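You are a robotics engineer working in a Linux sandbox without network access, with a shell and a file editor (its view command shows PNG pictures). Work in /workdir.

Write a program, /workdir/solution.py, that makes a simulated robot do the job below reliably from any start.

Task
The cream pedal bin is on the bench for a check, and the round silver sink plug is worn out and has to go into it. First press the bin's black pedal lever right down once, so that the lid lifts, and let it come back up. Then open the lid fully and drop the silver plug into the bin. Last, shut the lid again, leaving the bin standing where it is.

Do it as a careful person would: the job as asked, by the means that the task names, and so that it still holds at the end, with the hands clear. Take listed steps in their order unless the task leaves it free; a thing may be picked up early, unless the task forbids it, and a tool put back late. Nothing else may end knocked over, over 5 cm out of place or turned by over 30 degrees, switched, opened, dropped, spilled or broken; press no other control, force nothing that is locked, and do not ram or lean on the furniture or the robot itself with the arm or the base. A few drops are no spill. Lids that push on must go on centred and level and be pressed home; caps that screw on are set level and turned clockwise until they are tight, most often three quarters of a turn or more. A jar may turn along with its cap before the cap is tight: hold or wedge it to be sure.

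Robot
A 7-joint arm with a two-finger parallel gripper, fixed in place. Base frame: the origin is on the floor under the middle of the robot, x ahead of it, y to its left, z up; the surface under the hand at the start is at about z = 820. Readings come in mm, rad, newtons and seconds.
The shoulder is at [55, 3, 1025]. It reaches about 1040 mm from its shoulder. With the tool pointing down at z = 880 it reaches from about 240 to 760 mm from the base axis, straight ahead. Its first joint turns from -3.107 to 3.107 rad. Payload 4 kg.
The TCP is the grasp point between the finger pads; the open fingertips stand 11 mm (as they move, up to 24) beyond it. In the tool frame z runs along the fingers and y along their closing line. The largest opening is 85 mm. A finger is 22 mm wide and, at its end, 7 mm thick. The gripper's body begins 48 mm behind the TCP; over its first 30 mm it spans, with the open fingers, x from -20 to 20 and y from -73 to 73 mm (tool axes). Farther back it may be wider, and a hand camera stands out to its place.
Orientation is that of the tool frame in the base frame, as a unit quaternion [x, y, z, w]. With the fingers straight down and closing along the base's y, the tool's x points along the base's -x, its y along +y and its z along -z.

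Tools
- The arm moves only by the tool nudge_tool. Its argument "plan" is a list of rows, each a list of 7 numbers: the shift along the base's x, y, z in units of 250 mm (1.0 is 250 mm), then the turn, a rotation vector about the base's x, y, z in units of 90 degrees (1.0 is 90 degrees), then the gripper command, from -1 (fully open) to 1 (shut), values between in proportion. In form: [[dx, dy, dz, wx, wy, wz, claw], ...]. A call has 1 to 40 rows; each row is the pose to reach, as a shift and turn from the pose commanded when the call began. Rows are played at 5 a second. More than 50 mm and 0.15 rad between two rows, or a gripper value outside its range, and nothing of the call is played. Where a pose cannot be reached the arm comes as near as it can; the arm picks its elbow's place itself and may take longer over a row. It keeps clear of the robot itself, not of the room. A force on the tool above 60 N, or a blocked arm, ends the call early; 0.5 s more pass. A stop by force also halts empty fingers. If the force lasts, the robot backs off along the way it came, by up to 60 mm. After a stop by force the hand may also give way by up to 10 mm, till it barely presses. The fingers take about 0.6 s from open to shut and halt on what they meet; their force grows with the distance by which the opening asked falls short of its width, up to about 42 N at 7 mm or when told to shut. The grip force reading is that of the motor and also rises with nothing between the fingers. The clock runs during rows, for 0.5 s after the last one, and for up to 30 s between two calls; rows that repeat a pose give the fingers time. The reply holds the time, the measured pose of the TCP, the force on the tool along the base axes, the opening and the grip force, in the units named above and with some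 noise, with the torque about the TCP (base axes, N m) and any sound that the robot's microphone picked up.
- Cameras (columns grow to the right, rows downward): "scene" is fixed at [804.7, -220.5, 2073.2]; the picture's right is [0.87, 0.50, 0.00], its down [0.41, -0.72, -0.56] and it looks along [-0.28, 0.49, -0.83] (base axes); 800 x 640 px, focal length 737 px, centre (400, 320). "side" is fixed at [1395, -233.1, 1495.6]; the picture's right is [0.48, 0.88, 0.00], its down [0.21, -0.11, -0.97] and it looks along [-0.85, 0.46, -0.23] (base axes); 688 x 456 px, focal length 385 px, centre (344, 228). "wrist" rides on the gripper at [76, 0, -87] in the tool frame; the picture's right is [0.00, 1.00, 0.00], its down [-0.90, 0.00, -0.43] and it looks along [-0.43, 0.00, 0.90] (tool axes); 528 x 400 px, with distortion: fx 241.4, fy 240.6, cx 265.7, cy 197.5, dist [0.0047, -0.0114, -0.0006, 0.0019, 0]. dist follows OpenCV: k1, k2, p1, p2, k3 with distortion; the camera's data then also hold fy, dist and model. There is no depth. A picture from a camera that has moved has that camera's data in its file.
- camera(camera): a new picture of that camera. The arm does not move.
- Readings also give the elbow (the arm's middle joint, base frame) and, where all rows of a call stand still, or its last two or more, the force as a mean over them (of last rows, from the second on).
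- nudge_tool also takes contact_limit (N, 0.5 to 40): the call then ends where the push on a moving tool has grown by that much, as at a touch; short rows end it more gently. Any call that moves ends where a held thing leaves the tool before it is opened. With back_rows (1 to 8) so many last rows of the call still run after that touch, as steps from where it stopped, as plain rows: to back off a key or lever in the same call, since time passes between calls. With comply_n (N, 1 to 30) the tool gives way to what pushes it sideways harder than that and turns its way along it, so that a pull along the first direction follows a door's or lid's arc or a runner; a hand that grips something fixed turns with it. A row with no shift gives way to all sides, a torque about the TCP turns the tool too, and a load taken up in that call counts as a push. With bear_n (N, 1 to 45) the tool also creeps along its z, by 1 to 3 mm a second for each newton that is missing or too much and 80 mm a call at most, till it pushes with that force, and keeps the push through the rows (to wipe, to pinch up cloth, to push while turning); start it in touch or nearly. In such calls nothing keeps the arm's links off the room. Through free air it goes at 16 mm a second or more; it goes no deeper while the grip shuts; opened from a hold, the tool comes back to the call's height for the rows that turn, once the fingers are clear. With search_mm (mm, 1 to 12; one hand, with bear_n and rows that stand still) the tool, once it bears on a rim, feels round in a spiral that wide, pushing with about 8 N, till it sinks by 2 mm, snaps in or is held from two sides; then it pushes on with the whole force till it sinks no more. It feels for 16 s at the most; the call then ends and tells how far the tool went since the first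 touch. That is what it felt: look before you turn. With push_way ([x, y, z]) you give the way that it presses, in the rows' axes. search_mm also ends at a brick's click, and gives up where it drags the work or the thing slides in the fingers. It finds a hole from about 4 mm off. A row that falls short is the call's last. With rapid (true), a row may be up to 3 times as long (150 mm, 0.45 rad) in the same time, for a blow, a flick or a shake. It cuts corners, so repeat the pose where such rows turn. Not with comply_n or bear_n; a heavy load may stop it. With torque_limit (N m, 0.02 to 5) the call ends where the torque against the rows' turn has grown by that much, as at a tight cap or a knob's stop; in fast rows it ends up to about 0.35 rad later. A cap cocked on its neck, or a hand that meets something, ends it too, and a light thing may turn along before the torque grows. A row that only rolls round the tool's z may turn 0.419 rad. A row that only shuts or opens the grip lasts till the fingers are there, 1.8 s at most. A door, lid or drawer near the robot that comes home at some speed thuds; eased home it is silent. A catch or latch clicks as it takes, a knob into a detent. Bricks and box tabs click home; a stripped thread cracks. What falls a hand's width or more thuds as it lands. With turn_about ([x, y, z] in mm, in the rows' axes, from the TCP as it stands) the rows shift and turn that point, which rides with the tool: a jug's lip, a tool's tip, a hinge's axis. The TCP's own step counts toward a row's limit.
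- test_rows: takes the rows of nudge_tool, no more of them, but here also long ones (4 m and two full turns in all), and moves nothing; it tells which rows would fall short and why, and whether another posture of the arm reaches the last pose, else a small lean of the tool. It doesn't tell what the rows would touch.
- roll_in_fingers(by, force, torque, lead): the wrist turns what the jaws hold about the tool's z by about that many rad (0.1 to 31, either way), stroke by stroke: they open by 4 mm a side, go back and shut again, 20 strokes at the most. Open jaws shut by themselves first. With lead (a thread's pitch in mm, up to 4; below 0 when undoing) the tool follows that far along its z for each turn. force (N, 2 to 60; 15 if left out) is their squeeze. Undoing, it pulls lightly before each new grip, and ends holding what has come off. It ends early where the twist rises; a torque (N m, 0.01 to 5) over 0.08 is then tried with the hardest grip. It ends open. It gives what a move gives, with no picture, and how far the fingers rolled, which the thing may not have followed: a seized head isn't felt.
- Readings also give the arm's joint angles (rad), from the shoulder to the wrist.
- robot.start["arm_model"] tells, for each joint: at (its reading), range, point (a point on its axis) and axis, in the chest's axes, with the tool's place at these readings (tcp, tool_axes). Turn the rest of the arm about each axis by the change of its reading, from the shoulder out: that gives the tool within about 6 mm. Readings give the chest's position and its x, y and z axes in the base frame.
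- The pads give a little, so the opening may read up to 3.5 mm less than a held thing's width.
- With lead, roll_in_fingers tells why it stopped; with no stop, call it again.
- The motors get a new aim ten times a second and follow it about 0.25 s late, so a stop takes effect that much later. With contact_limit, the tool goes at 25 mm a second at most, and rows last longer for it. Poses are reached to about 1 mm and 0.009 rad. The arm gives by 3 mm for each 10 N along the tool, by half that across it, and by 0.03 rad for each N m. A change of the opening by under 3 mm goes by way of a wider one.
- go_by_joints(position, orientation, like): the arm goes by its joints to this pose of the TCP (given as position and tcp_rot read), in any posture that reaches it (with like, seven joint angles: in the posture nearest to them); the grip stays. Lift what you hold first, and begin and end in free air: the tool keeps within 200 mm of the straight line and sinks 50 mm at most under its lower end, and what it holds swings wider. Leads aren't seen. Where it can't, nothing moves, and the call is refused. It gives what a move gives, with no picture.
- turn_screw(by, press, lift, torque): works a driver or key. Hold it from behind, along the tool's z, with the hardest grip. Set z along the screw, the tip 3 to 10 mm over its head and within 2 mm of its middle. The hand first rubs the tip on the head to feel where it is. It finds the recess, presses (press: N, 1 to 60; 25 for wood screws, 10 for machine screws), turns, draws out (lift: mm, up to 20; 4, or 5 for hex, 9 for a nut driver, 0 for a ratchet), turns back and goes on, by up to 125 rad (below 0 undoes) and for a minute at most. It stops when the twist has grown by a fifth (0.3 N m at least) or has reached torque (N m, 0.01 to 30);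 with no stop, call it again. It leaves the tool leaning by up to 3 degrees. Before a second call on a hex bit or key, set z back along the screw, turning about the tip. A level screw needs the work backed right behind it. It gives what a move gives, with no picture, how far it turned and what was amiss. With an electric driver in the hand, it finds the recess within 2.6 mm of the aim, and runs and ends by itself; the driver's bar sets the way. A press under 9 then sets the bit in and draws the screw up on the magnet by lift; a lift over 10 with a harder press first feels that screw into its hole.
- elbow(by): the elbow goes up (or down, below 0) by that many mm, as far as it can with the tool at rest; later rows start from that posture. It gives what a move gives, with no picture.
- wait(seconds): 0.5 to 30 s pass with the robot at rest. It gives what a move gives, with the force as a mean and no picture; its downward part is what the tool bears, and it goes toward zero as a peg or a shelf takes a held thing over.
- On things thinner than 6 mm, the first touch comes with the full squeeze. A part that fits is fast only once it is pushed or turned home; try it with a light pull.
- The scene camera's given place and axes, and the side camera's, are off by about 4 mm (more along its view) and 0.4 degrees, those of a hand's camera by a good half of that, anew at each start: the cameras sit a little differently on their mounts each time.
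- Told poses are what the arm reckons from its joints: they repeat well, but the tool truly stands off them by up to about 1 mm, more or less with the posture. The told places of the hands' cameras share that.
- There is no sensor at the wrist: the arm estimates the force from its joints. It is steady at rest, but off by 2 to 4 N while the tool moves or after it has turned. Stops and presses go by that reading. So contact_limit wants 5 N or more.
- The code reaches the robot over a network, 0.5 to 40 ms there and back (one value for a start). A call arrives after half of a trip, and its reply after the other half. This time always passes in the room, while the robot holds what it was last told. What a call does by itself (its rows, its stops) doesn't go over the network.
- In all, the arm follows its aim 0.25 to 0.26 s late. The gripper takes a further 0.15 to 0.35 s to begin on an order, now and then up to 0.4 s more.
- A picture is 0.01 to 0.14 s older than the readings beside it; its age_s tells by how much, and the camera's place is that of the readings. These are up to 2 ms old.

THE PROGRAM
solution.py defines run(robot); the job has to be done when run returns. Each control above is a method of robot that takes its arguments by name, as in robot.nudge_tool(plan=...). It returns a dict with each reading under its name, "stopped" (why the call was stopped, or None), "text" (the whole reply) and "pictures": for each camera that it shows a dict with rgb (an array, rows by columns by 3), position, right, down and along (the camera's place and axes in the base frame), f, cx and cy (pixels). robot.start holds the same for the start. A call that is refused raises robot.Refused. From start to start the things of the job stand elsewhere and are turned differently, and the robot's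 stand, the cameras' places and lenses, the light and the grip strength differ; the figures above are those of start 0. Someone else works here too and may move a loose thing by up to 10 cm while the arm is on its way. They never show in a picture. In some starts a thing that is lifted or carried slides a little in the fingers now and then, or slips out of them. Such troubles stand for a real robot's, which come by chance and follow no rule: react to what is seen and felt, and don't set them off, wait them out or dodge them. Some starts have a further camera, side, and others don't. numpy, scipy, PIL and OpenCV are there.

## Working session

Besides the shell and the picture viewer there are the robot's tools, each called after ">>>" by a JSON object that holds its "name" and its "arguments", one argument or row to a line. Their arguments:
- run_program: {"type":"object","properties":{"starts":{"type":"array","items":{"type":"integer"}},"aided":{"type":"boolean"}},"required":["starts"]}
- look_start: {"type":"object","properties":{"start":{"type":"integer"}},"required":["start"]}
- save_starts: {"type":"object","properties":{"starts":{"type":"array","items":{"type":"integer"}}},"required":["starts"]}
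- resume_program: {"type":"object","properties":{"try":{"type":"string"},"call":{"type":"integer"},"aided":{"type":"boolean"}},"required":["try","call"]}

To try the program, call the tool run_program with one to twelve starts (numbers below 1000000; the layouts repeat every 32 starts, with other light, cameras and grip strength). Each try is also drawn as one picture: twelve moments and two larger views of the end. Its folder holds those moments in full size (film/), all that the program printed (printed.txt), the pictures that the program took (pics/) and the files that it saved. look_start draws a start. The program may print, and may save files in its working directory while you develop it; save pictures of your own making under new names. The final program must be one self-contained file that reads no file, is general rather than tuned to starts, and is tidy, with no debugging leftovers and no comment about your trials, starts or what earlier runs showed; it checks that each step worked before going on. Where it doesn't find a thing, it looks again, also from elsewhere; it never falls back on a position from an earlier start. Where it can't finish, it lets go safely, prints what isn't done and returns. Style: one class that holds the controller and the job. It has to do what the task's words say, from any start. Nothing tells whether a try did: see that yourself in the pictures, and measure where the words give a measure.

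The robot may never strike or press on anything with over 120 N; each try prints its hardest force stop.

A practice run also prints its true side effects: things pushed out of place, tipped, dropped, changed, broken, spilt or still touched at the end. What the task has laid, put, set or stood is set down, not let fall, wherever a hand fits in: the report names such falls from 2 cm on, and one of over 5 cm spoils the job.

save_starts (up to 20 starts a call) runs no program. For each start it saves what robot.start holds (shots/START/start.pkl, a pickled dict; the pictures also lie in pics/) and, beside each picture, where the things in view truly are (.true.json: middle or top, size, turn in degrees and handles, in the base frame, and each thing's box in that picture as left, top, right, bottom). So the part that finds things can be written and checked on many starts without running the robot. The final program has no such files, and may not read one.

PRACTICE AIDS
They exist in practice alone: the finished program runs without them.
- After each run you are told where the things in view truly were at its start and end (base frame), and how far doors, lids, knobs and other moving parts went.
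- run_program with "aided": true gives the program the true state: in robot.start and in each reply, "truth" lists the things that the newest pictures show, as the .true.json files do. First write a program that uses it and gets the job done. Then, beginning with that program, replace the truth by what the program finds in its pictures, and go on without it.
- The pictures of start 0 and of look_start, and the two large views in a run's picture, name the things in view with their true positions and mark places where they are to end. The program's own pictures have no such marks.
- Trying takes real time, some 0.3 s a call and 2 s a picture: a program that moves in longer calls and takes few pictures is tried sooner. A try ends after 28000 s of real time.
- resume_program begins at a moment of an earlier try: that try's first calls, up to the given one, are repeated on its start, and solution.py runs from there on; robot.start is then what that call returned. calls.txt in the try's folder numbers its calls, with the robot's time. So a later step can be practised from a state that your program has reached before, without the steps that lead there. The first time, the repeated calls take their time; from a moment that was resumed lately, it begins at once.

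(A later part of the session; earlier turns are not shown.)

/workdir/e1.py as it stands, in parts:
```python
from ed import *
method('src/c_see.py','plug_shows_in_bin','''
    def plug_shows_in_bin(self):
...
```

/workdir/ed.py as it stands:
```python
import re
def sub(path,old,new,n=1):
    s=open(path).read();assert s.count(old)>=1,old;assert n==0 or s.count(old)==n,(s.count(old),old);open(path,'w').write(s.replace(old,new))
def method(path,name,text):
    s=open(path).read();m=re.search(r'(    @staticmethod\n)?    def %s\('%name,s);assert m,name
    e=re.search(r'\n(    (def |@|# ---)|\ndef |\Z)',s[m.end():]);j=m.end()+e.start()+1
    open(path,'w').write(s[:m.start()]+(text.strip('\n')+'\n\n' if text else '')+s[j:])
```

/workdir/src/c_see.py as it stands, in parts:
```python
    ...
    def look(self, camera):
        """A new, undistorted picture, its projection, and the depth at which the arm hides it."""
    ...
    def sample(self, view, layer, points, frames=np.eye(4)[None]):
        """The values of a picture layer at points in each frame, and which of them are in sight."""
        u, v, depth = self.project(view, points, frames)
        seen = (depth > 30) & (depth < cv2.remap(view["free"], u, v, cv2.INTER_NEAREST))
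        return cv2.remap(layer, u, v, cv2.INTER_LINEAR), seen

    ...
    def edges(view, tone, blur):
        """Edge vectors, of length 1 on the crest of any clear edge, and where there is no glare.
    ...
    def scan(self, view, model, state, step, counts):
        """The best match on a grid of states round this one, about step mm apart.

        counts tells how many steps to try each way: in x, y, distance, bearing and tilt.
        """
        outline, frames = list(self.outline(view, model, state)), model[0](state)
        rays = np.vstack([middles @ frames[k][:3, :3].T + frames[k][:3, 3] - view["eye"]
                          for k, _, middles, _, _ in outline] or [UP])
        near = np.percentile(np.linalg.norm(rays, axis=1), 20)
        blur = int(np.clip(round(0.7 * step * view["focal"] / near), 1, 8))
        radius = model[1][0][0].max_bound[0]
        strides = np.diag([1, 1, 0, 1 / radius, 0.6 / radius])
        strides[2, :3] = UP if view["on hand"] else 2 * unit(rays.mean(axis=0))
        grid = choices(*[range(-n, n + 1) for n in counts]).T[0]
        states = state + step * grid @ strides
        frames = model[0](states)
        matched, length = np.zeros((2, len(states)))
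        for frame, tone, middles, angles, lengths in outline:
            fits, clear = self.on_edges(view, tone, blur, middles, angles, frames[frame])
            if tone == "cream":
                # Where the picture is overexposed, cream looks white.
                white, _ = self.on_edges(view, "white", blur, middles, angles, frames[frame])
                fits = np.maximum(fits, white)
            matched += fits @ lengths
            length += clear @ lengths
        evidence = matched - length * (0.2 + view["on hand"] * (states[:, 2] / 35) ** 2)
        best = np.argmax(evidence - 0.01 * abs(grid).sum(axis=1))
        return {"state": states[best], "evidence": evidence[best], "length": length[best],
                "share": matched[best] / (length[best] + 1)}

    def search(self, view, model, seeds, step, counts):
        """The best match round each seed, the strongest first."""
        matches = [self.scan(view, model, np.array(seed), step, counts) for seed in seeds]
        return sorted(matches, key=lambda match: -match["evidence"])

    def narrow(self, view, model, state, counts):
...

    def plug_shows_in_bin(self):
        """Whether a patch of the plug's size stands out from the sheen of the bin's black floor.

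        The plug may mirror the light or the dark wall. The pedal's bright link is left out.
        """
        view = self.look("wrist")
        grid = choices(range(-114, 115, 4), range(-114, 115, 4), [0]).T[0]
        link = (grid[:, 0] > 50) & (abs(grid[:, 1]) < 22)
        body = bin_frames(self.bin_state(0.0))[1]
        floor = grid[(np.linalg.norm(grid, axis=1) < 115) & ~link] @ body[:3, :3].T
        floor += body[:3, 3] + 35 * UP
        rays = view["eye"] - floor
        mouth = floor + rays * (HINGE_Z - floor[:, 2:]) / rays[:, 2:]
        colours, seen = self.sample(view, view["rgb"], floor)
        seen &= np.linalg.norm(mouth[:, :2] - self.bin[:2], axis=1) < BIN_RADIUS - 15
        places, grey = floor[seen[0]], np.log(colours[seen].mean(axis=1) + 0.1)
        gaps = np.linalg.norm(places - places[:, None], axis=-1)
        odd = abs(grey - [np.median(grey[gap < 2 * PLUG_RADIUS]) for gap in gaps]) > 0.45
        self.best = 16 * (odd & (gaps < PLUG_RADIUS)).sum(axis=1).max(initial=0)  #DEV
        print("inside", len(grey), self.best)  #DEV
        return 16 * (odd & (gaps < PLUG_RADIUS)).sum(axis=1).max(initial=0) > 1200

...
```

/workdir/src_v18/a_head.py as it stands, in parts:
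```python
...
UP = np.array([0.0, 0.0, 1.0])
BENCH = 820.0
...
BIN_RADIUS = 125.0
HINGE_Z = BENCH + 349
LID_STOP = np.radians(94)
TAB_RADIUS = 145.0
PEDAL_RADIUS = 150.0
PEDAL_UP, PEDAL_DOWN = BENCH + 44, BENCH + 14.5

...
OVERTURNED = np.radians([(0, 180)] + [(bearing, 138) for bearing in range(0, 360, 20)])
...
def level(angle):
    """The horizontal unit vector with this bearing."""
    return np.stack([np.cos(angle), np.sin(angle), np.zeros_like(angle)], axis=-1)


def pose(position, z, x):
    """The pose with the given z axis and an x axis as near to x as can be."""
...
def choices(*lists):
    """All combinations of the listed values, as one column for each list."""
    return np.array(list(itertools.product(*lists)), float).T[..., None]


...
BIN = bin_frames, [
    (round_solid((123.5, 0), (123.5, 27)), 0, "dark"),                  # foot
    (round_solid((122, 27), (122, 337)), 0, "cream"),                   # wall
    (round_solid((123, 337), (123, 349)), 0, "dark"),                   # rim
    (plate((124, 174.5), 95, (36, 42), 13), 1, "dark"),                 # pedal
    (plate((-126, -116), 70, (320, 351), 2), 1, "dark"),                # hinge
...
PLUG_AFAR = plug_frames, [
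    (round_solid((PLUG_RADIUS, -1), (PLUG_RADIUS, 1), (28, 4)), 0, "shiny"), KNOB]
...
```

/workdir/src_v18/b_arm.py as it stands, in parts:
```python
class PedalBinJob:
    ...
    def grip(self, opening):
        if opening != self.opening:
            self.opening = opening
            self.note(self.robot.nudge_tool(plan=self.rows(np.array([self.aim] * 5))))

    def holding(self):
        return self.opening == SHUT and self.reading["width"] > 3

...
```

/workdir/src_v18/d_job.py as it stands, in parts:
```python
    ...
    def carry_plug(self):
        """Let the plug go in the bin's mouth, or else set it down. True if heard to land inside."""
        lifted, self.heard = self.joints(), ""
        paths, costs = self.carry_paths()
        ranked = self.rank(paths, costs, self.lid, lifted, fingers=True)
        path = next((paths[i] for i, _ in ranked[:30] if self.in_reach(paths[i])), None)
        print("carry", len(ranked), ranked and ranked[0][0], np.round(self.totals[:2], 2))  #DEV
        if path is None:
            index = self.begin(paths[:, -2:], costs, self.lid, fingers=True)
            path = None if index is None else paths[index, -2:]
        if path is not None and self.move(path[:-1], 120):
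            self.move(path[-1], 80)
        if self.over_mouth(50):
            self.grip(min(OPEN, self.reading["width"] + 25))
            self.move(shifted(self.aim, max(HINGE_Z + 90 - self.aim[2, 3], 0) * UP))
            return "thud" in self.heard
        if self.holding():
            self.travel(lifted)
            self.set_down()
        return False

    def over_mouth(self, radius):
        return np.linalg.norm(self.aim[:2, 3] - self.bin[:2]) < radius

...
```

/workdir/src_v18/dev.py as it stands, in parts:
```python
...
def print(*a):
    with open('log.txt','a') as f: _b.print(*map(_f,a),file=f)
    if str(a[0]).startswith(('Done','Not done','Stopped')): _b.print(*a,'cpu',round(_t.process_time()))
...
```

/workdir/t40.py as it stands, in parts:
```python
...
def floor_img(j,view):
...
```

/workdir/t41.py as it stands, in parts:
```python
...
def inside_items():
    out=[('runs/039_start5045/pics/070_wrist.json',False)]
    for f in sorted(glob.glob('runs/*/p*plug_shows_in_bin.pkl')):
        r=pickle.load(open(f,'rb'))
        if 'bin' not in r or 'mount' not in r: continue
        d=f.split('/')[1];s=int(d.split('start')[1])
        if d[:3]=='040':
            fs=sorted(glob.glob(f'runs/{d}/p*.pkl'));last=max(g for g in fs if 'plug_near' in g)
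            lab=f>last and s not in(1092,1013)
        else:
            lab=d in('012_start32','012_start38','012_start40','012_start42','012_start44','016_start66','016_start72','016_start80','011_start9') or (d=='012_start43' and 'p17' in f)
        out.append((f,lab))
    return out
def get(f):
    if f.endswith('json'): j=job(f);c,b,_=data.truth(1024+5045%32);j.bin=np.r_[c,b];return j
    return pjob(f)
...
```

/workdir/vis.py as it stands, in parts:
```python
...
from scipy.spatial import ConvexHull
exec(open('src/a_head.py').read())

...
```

View /workdir/v/a.png

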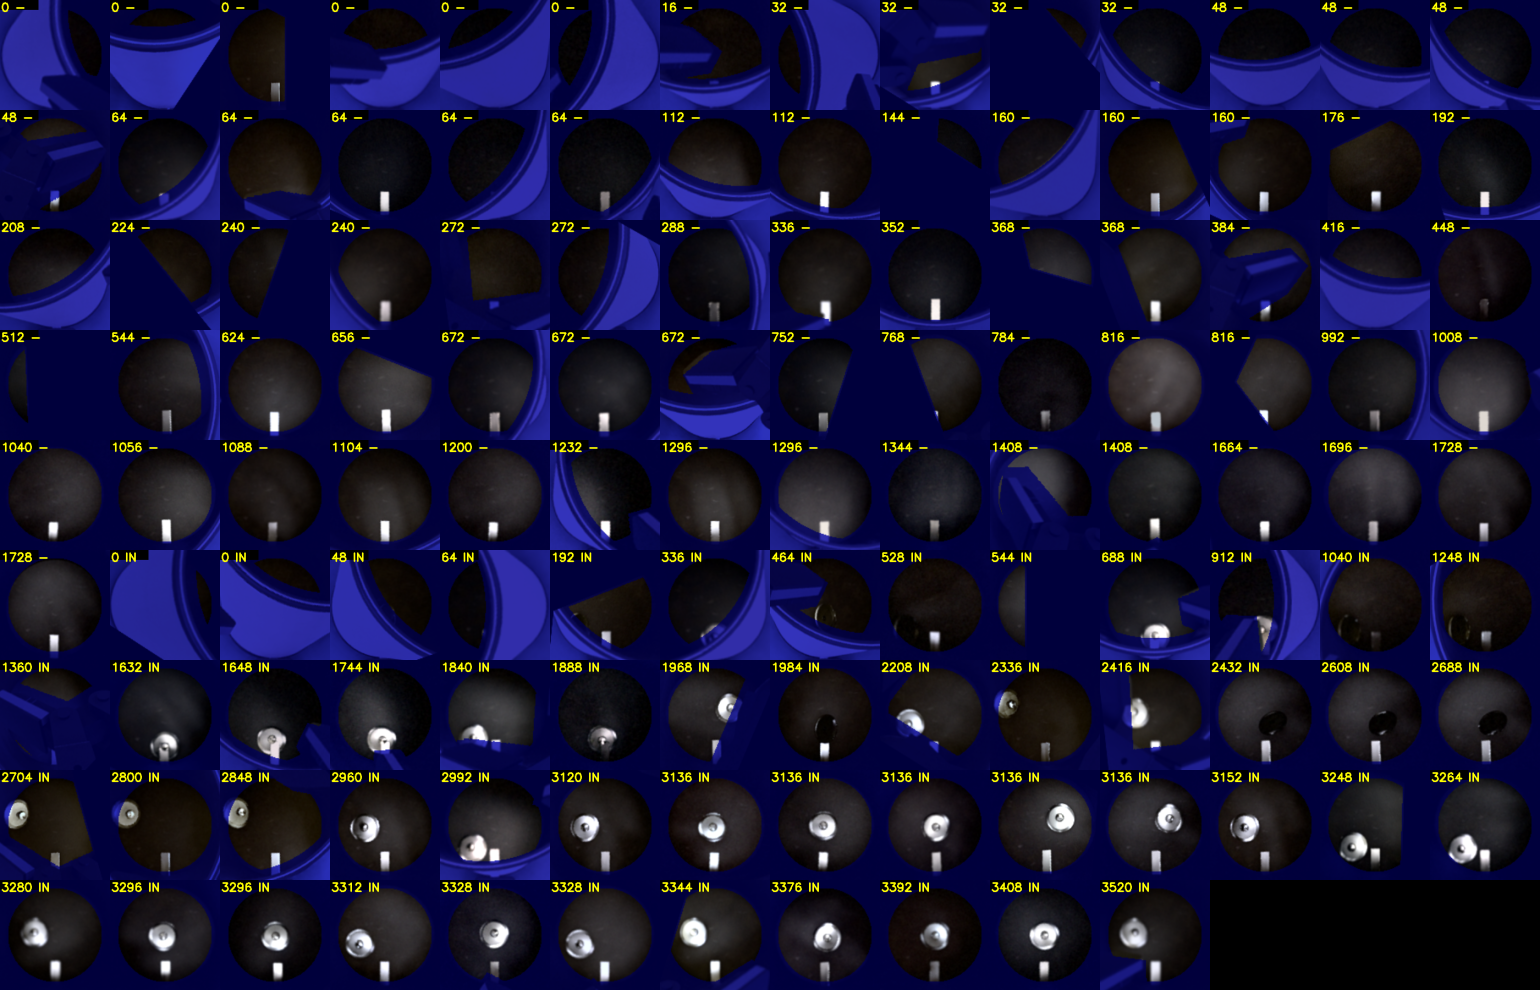

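```bash
cd /workdir && cat > e2.py <<'E'
from ed import *
method('src/c_see.py','plug_shows_in_bin','''
    def plug_shows_in_bin(self):
        """Whether the hand's camera sees the plug's outline on the bin's floor."""
        view = self.look("wrist")
        rows, columns = np.indices(view["free"].shape)
        rays = np.dstack([columns, rows, np.ones_like(rows)]) @ np.linalg.inv(view["lens"][:, :3]).T
        rays /= np.maximum(-rays[..., 2:], 0.01)
        for height, margin in ((HINGE_Z, 15), (BENCH + BIN_FLOOR, 5)):
            across = (view["eye"] + rays * (view["eye"][2] - height))[..., :2] - self.bin[:2]
            view["free"][np.linalg.norm(across, axis=-1) > BIN_RADIUS - margin] = 0
        spots = self.bin[:2] + choices([-60, 0, 60], [-60, 0, 60]).T[0]
        seeds = [[*spot, BIN_FLOOR, *rest] for spot in spots for rest in [(0, 0), *OVERTURNED]]
        matches = [self.narrow(view, PLUG_AFAR, match["state"], [1, 1, 0, 1, 1])
                   for match in self.search(view, PLUG_AFAR, seeds, 3, [10, 10, 0, 0, 0])[:8]]
        self.match = max(matches, key=lambda m: m["evidence"]); self.best = self.match["evidence"]  #DEV
        print("inside", self.match)  #DEV
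        return max(match["evidence"] for match in matches) > 60
''')
sub('src/c_see.py','''        evidence = matched - length * (0.2 + view["on hand"] * (states[:, 2] / 35) ** 2)
''','''        off_bench = states[:, 2] * (view["on hand"] and model is BIN)
        evidence = matched - length * (0.2 + (off_bench / 35) ** 2)
''')
sub('src/a_head.py','''TAB_RADIUS = 145.0
''','''TAB_RADIUS = 145.0
BIN_FLOOR = 24.0
''')
E
python e2.py; python t41.py
```

```text
0.9118850231170654
empty [0, 0, 0, 0, 0, 0, 0, 0, 0, 1, 1, 1, 1, 1, 1, 1, 1, 2, 2, 2, 3, 3, 4, 4, 4, 4, 4, 4, 6, 6, 6, 7, 7, 7, 7, 7, 8, 8, 8, 8, 8, 8, 8, 8, 8, 9, 9, 10, 10, 11, 11, 11, 12, 13, 13, 13, 14, 14, 15, 15, 15, 16, 17, 18, 20, 22, 23, 24, 26, 32, 40]
in [0, 1, 6, 8, 8, 14, 14, 15, 18, 18, 19, 22, 24, 27, 31, 36, 39, 43, 43, 43, 44, 45, 46, 46, 47, 48, 49, 51, 51, 52, 52, 52, 56, 56, 58, 60, 61, 62, 65, 66, 66, 67, 69, 70, 71, 72, 73, 75, 88, 94, 94, 99]
```

View /workdir/v/a.png

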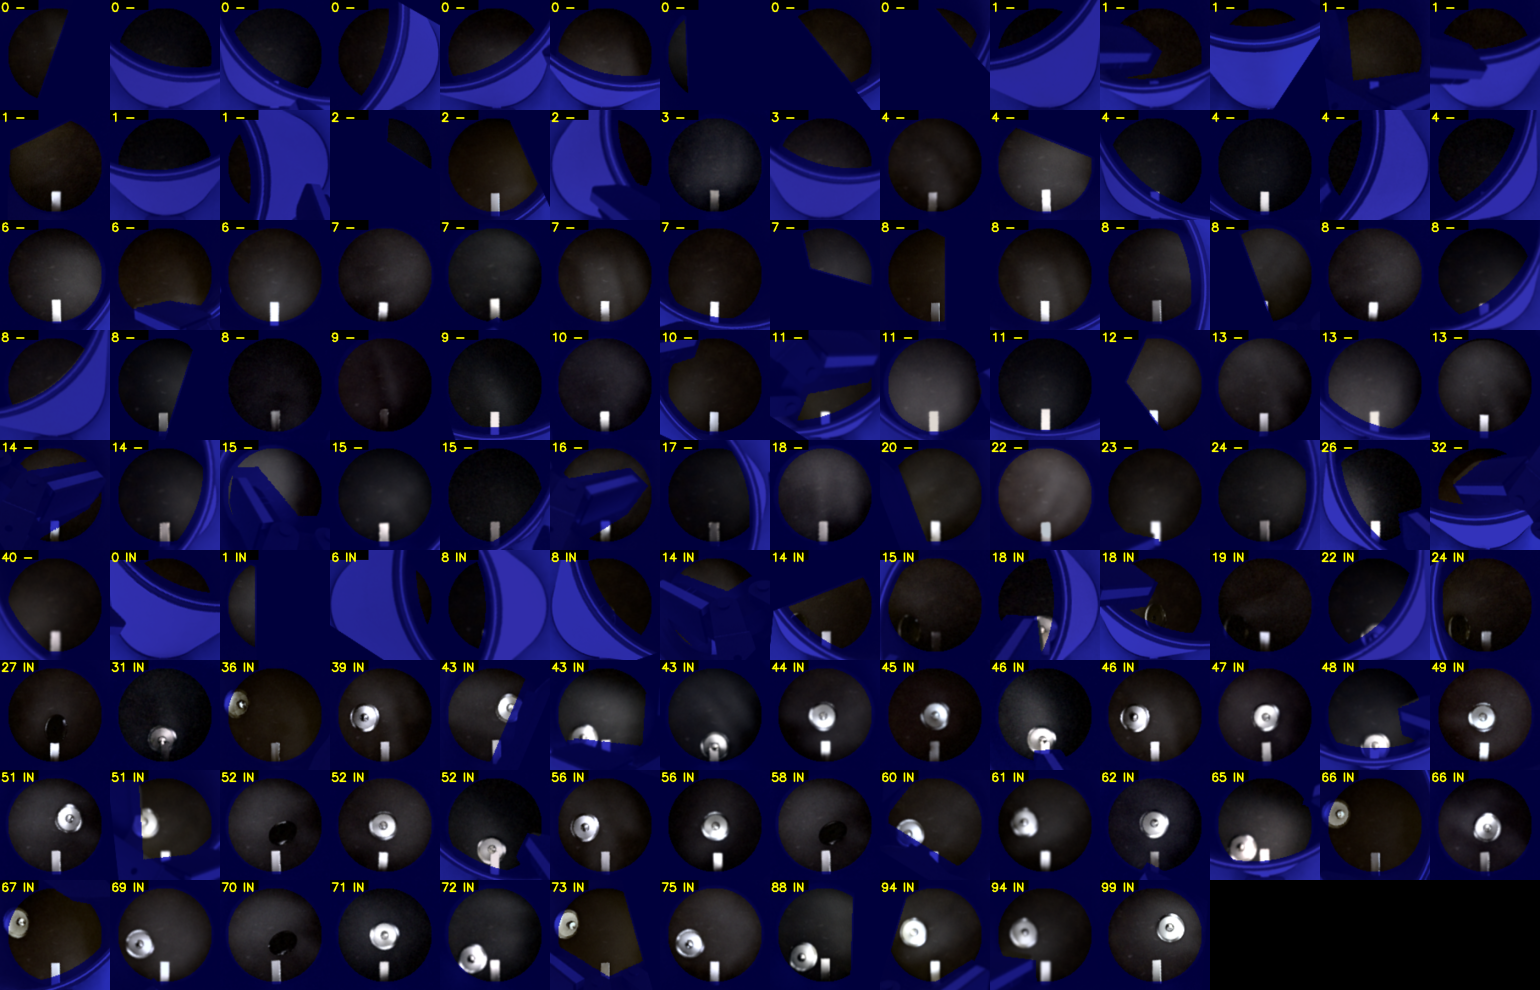

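```bash
cd /workdir && cp src_v18/a_head.py src_v18/c_see.py src/ && cat > t42.py <<'E'
from t41 import *
V=[]
for f,lab in inside_items():
    j=get(f);view=j.look('wrist');im,n=floor_img(j,view)
    if n>=200: V.append((f,lab,view,j.bin,n))
def score(view,bin,r1,r2,pct,off):
    ring = level(np.linspace(0, 2 * np.pi, 16, endpoint=False))
    grid = choices(range(-96, 97, 6), range(-96, 97, 6), [0]).T[0]
    places = grid[np.linalg.norm(grid, axis=1) < 97] + [*bin[:2], BENCH + 35]
    pts=np.vstack([r1 * ring, r2 * ring])
    colours, seen = j.sample(view, view["rgb"], pts, pose(places, UP, level(0.0)))
    P=places[:,None]+pts
    rays = view["eye"] - P
    mouth = P + rays * (HINGE_Z - P[..., 2:]) / rays[..., 2:]
    seen &= np.linalg.norm(mouth[..., :2] - bin[:2], axis=-1) < BIN_RADIUS - 15
    g=np.log(colours.mean(-1)+off)
    c=(np.median(g[:,:16],axis=1)[:,None]-g[:,16:])[seen.all(axis=1)]
    if not len(c): return 0,0
    return np.percentile(c,pct,axis=1).max(),np.percentile(-c,pct,axis=1).max()
np.set_printoptions(precision=2)
for r1,r2,pct,off in[(20,44,25,.1),(18,42,20,.05),(22,44,30,.05),(20,40,35,.05)]:
    S=np.array([[lab,n,*score(v,b,r1,r2,pct,off)] for f,lab,v,b,n in V]);E=S[S[:,0]==0];I=S[(S[:,0]==1)&(S[:,1]>9000)]
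    print(r1,r2,pct,off,'empty bright',np.sort(E[:,2])[-5:],'dark',np.sort(E[:,3])[-5:]);print('  in bright',np.sort(I[:,2]));print('  in dark',np.sort(I[I[:,2]<.7,3]))
E
python t42.py
```

```text
20 44 25 0.1 empty bright [0.66 0.66 0.77 0.86 1.14] dark [0.17 0.18 0.22 0.35 0.48]
  in bright [0.17 0.23 0.31 0.45 0.51 0.69 0.73 0.8  1.27 1.28 1.3  1.41 1.42 1.44 1.45 1.49 1.53 1.54 1.55 1.6  1.63 1.64 1.66 1.67 1.68 1.71 1.74 1.77 1.92 1.99]
  in dark [0.09 0.21 0.3  0.46 0.69 1.02]
18 42 20 0.05 empty bright [0.97 1.16 1.18 1.19 1.41] dark [0.25 0.27 0.37 0.39 0.65]
  in bright [0.19 0.52 0.63 0.93 1.11 1.15 1.19 1.3  1.33 1.42 1.45 1.49 1.55 1.59 1.63 1.65 1.65 1.65 1.66 1.68 1.68 1.69 1.71 1.76 1.77 1.78 1.78 1.87 2.06 2.19]
  in dark [0.39 0.6  0.86]
22 44 30 0.05 empty bright [0.52 0.52 0.54 0.6  0.66] dark [0.24 0.28 0.38 0.54 0.72]
  in bright [0.27 0.28 0.36 0.55 0.55 0.76 0.78 1.06 1.41 1.42 1.5  1.52 1.55 1.58 1.62 1.64 1.65 1.66 1.66 1.69 1.7  1.75 1.77 1.78 1.81 1.82 1.84 1.85 2.04 2.2 ]
  in dark [0.16 0.46 0.59 0.6  0.93]
20 40 35 0.05 empty bright [0.91 0.99 1.05 1.08 1.41] dark [0.29 0.41 0.41 0.51 0.67]
  in bright [0.23 0.36 0.45 0.63 0.88 0.89 0.93 1.   1.48 1.53 1.54 1.59 1.65 1.66 1.66 1.73 1.73 1.73 1.75 1.78 1.78 1.8  1.8  1.86 1.87 1.87 1.97 1.99 2.11 2.38]
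  in dark [0.41 0.43 0.66 1.05]
```

```bash
cd /workdir && python - <<'E'
from ed import *
sub('t42.py','c=(np.median(g[:,:16],axis=1)[:,None]-g[:,16:])','c=(g[:,:16]-g[:,16:])')
sub('t42.py','[(20,44,25,.1),(18,42,20,.05),(22,44,30,.05),(20,40,35,.05)]','[(20,42,25,.05),(20,40,20,.05),(22,42,25,.05),(22,40,35,.05),(20,42,15,.05),(22,42,30,.02)]')
E
python t42.py
```

```text
20 42 25 0.05 empty bright [0.5  0.51 0.59 0.64 0.7 ] dark [0.21 0.22 0.3  0.43 0.44]
  in bright [0.17 0.21 0.25 0.27 0.43 0.43 0.44 0.52 1.35 1.44 1.48 1.51 1.52 1.54 1.54 1.55 1.61 1.63 1.64 1.66 1.67 1.67 1.69 1.72 1.72 1.79 1.82 1.83 1.85 2.29]
  in dark [0.17 0.22 0.24 0.36 0.47 0.96 1.05 1.33]
20 40 20 0.05 empty bright [0.32 0.4  0.46 0.47 0.59] dark [0.2  0.22 0.26 0.38 0.39]
  in bright [0.16 0.16 0.22 0.25 0.27 0.32 0.33 0.44 1.26 1.35 1.42 1.45 1.49 1.52 1.52 1.59 1.6  1.61 1.64 1.66 1.66 1.66 1.67 1.68 1.68 1.73 1.76 1.77 1.86 2.35]
  in dark [0.18 0.21 0.22 0.26 0.5  0.77 0.82 1.09]
22 42 25 0.05 empty bright [0.41 0.41 0.41 0.46 0.56] dark [0.2  0.28 0.33 0.4  0.43]
  in bright [0.16 0.21 0.25 0.3  0.35 0.39 0.4  0.52 1.23 1.32 1.43 1.44 1.45 1.47 1.5  1.54 1.54 1.57 1.62 1.65 1.65 1.66 1.67 1.68 1.69 1.73 1.77 1.78 1.81 2.28]
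  in dark [0.16 0.23 0.28 0.37 0.38 0.94 1.04 1.28]
22 40 35 0.05 empty bright [0.57 0.6  0.65 0.66 0.68] dark [0.28 0.29 0.34 0.4  0.58]
  in bright [0.19 0.26 0.3  0.36 0.38 0.5  0.57 0.58 1.41 1.47 1.52 1.56 1.6  1.61 1.64 1.65 1.65 1.66 1.66 1.69 1.7  1.71 1.74 1.76 1.78 1.83 1.84 1.9  1.9  2.38]
  in dark [0.23 0.33 0.49 0.5  0.56 1.05 1.16 1.34]
20 42 15 0.05 empty bright [0.26 0.37 0.41 0.46 0.47] dark [0.11 0.11 0.17 0.34 0.38]
  in bright [0.14 0.17 0.18 0.24 0.24 0.26 0.31 0.32 1.12 1.35 1.36 1.37 1.39 1.45 1.48 1.48 1.51 1.51 1.54 1.54 1.55 1.58 1.61 1.64 1.67 1.67 1.7  1.76 1.78 2.23]
  in dark [0.1  0.12 0.15 0.26 0.34 0.65 0.72 1.08]
22 42 30 0.02 empty bright [0.63 0.65 0.67 0.69 0.7 ] dark [0.42 0.44 0.47 0.62 0.65]
  in bright [0.21 0.24 0.36 0.37 0.47 0.51 0.52 0.77 1.43 1.51 1.53 1.61 1.63 1.63 1.64 1.67 1.73 1.75 1.76 1.77 1.78 1.8  1.8  1.8  1.82 1.9  1.93 1.94 1.94 2.57]
  in dark [0.32 0.38 0.45 0.56 0.73 1.27 1.55]
```

```bash
cd /workdir && grep -h "STOP" runs/0[1-4]*/log.txt | grep -iv "contact\|push\|force" | sed 's/q \[[^]]*\]//' | cut -c1-250 | tail -12
cat > e3.py <<'E'
from ed import *
method('src/c_see.py','plug_shows_in_bin','''
    def plug_shows_in_bin(self):
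        """Whether a disc of the plug's size stands out from the bin's floor on all its sides.

        The plug mirrors the light or the black wall; the floor has a sheen without sharp edges.
        """
        view = self.look("wrist")
        grid = choices(range(-96, 97, 6), range(-96, 97, 6), [0]).T[0]
        places = grid[np.linalg.norm(grid, axis=1) < 97] + [*self.bin[:2], BENCH + 35]
        ring = level(np.linspace(0, 2 * np.pi, 16, endpoint=False))
        rings = np.vstack([22 * ring, 42 * ring])
        colours, seen = self.sample(view, view["rgb"], rings, pose(places, UP, level(0.0)))
        rays = places[:, None] + rings - view["eye"]
        mouth = view["eye"] + rays * (HINGE_Z - view["eye"][2]) / rays[..., 2:]
        seen &= np.linalg.norm(mouth[..., :2] - self.bin[:2], axis=-1) < BIN_RADIUS - 15
        grey = np.log(colours.mean(axis=-1) + 0.05)
        contrast = (grey[:, :16] - grey[:, 16:]) * seen[:, :16] * seen[:, 16:]
        self.best = np.percentile([contrast, -contrast], 25, axis=-1).max() * 100  #DEV
        print("inside", self.best)  #DEV
        return np.percentile([contrast, -contrast], 25, axis=-1).max() > 0.85
''')
sub('src/d_job.py','''        if self.over_mouth(50):
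            self.grip(''','''        held = self.holding()
        if self.over_mouth(50):
            self.grip(''')
sub('src/d_job.py','''            return "thud" in self.heard
        if self.holding():''','''            return held and "thud" in self.heard
        if held:''')
E
python e3.py; python t41.py; tail -5 src/b_arm.py | cat -A | cut -c1-60; head -3 src/c_see.py | cat -A | cut -c1-60
```

```text
   171.5 [467.5, 274.3, 917.8] F [-0.87, -2.24, 0.02] w 0.0  STOP stopped in row 8: the held thing left the tool; the commanded pose is now the measured one   
   250.7 [493.2, 250.1, 1097.1] F [-0.8, -0.4, 0.4] w 0.0  STOP stopped in row 12: the held thing left the tool; the commanded pose is now the measured one thud  
   70.6 [461.9, 155.0, 963.0] F [-1.5, 0.5, -1.4] w 0.0  STOP the held thing left the tool; the commanded pose is now the measured one thud [94.0, [388.0, 200.0, 837.0], [802.0, -180.0, 992.0]] 
   140.6 [461.8, 22.9, 1220.6] F [0.2, -1.9, -1.9] w 0.0  STOP stopped in row 19: the held thing left the tool; the commanded pose is now the measured one thud [94.0, [366.0, 34.0, 833.0], [704.0, -87.0, 992.0]] 
   137.7 [546.3, 217.0, 1198.2] F [1.5, -1.3, 2.0] w 0.0  STOP stopped in row 18: the held thing left the tool; the commanded pose is now the measured one thud [94.0, [529.0, 275.0, 833.0], [744.0, 9.0, 992.0]] 
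   159.6 [527.8, 274.2, 926.1] F [1.05, -0.2, -0.52] w 0.0  STOP stopped in row 8: the held thing left the tool; the commanded pose is now the measured one  [94.0, [529.0, 275.0, 833.0], [744.0, 9.0, 992.0]] 
   200.4 [265.2, 763.9, 1019.1] F [0.0, 0.2, 1.5] w 0.0  STOP stopped in row 8: the held thing left the tool; the commanded pose is now the measured one  [94.0, [247.0, 796.0, 837.0], [409.0, 578.0, 992.0]] 
   133.0 [563.5, 4.6, 1160.4] F [1.5, 0.0, -2.0] w 0.0  STOP stopped in row 16: the held thing left the tool; the commanded pose is now the measured one thud [94.0, [584.0, -141.0, 833.0], [802.0, -180.0, 992.0]] 
   105.6 [564.5, 466.5, 917.7] F [-0.36, -0.93, 1.23] w 0.0  STOP stopped in row 8: the held thing left the tool; the commanded pose is now the measured one  [94.0, [596.0, 574.0, 833.0], [792.0, 55.0, 992.0]] 
   77.5 [424.9, 451.5, 1007.3] F [3.8, -0.9, 3.4] w 0.0  STOP the held thing left the tool; the commanded pose is now the measured one  [94.0, [542.0, 726.0, 833.0], [744.0, 9.0, 992.0]] 
   112.0 [637.0, -70.8, 1166.3] F [1.5, 0.2, -0.5] w 0.0  STOP the held thing left the tool; the commanded pose is now the measured one thud [94.0, [638.0, -32.0, 833.0], [516.0, -341.0, 992.0]] 
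   103.9 [473.8, 309.8, 1084.0] F [-0.6, 1.4, 1.2] w 0.0  STOP the held thing left the tool; the commanded pose is now the measured one  [94.0, [531.0, 345.0, 837.0], [792.0, 55.0, 992.0]] 
0.02404022216796875
empty [0, 0, 0, 0, 0, 0, 0, 0, 0, 1, 2, 2, 3, 4, 4, 5, 5, 5, 6, 6, 6, 6, 7, 7, 7, 8, 9, 9, 10, 10, 11, 12, 12, 13, 13, 13, 13, 14, 14, 14, 14, 14, 14, 15, 15, 15, 16, 16, 17, 20, 20, 20, 21, 22, 26, 27, 27, 28, 28, 31, 31, 33, 33, 34, 39, 40, 41, 41, 42, 46, 55]
in [0, 0, 2, 2, 3, 6, 7, 8, 9, 10, 12, 13, 13, 13, 14, 28, 29, 38, 39, 70, 94, 104, 105, 123, 123, 128, 131, 142, 143, 144, 147, 150, 153, 153, 157, 162, 164, 164, 165, 166, 167, 169, 169, 172, 174, 177, 178, 181, 187, 205, 228, 228]
            tried.append(trail)$
            if len(tried) == 5 or self.slipped():$
                break$
        return None$
$
$
    # ------------------------------------------------------
$
```

View /workdir/v/a.png

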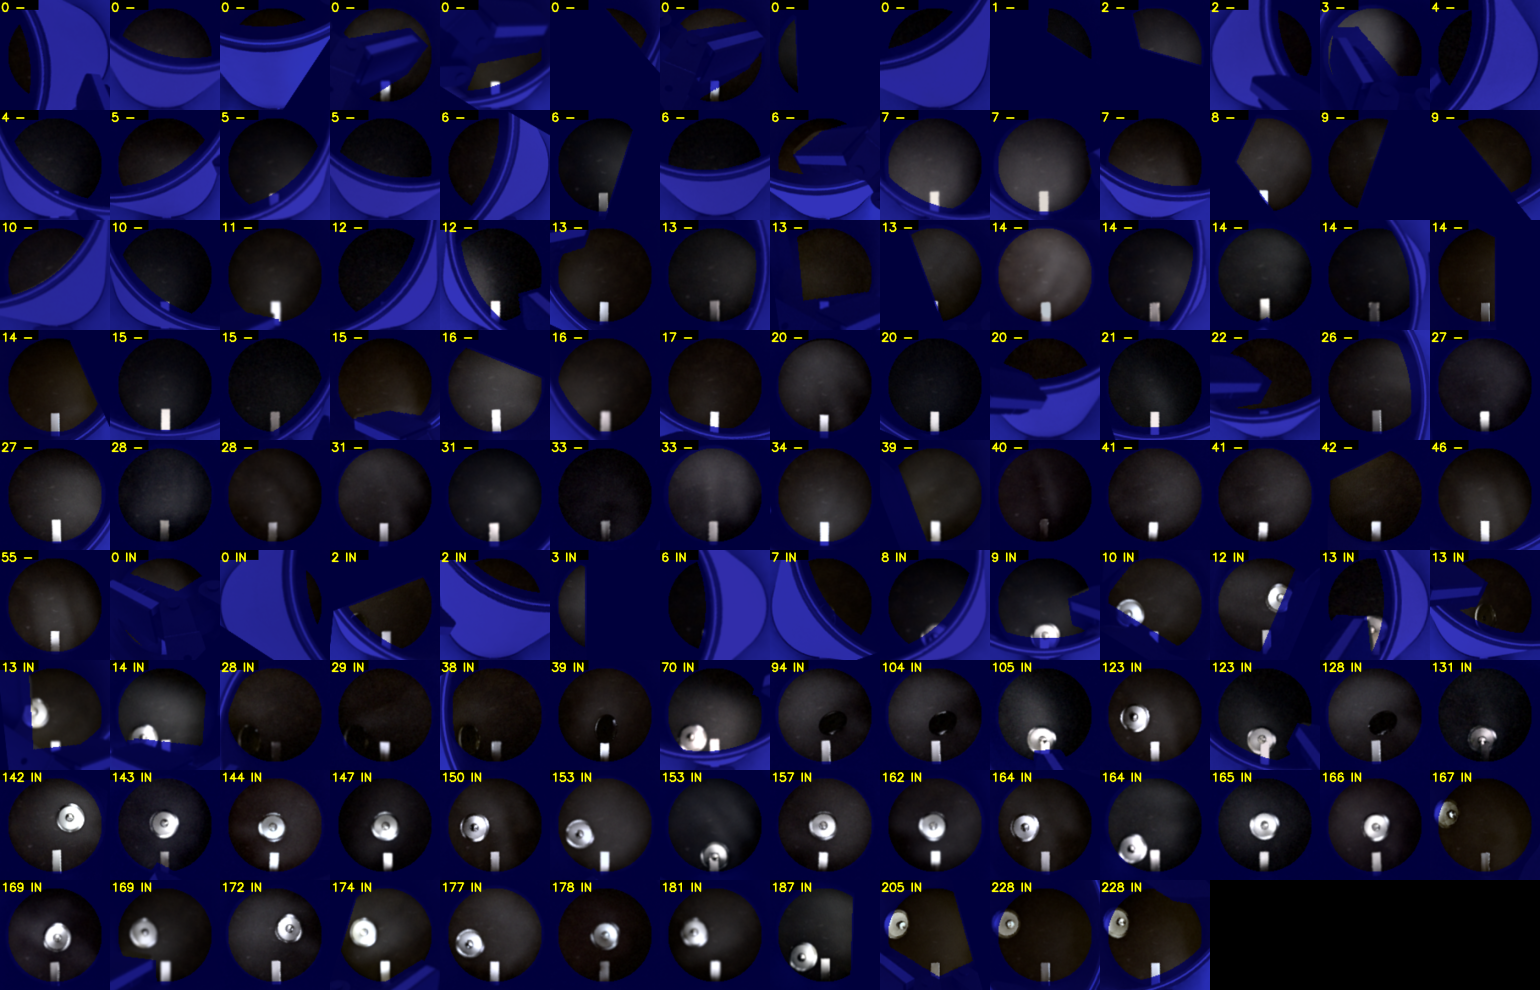

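```bash
cd /workdir && sed -i '1{/^$/d}' src/c_see.py && sh mk.sh final && cp solution.py final_v19.py && rm -rf src_v19 && cp -r src src_v19 && diff final_v18.py final_v19.py; awk 'length>100' solution.py; python -m pyflakes solution.py 2>&1 | head -3
```

```text
479d478
< 
788c787,790
<         """Whether something bright of the plug's size lies on the bin's black floor."""
---
>         """Whether a disc of the plug's size stands out from the bin's floor on all its sides.
> 
>         The plug mirrors the light or the black wall; the floor has a sheen without sharp edges.
>         """
790,797c792,802
<         grid = choices(range(-110, 111, 4), range(-110, 111, 4), [0]).T[0]
<         floor = grid[np.linalg.norm(grid, axis=1) < 110] + [*self.bin[:2], BENCH + 35]
<         rays = view["eye"] - floor
<         mouth = floor + rays * (HINGE_Z - floor[:, 2:]) / rays[:, 2:]
<         colours, seen = self.sample(view, view["rgb"], floor)
<         seen &= np.linalg.norm(mouth[:, :2] - self.bin[:2], axis=1) < BIN_RADIUS - 15
<         grey = colours[seen].mean(axis=1)
<         return len(grey) > 0 and 16 * (grey > 2 * np.percentile(grey, 30) + 0.25).sum() > 2000
---
>         grid = choices(range(-96, 97, 6), range(-96, 97, 6), [0]).T[0]
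>         places = grid[np.linalg.norm(grid, axis=1) < 97] + [*self.bin[:2], BENCH + 35]
>         ring = level(np.linspace(0, 2 * np.pi, 16, endpoint=False))
>         rings = np.vstack([22 * ring, 42 * ring])
>         colours, seen = self.sample(view, view["rgb"], rings, pose(places, UP, level(0.0)))
>         rays = places[:, None] + rings - view["eye"]
>         mouth = view["eye"] + rays * (HINGE_Z - view["eye"][2]) / rays[..., 2:]
>         seen &= np.linalg.norm(mouth[..., :2] - self.bin[:2], axis=-1) < BIN_RADIUS - 15
>         grey = np.log(colours.mean(axis=-1) + 0.05)
>         contrast = (grey[:, :16] - grey[:, 16:]) * seen[:, :16] * seen[:, 16:]
>         return np.percentile([contrast, -contrast], 25, axis=-1).max() > 0.85
1079a1085
>         held = self.holding()
1083,1084c1089,1090
<             return "thud" in self.heard
<         if self.holding():
---
>             return held and "thud" in self.heard
>         if held:
python3.13: No module named pyflakes
```

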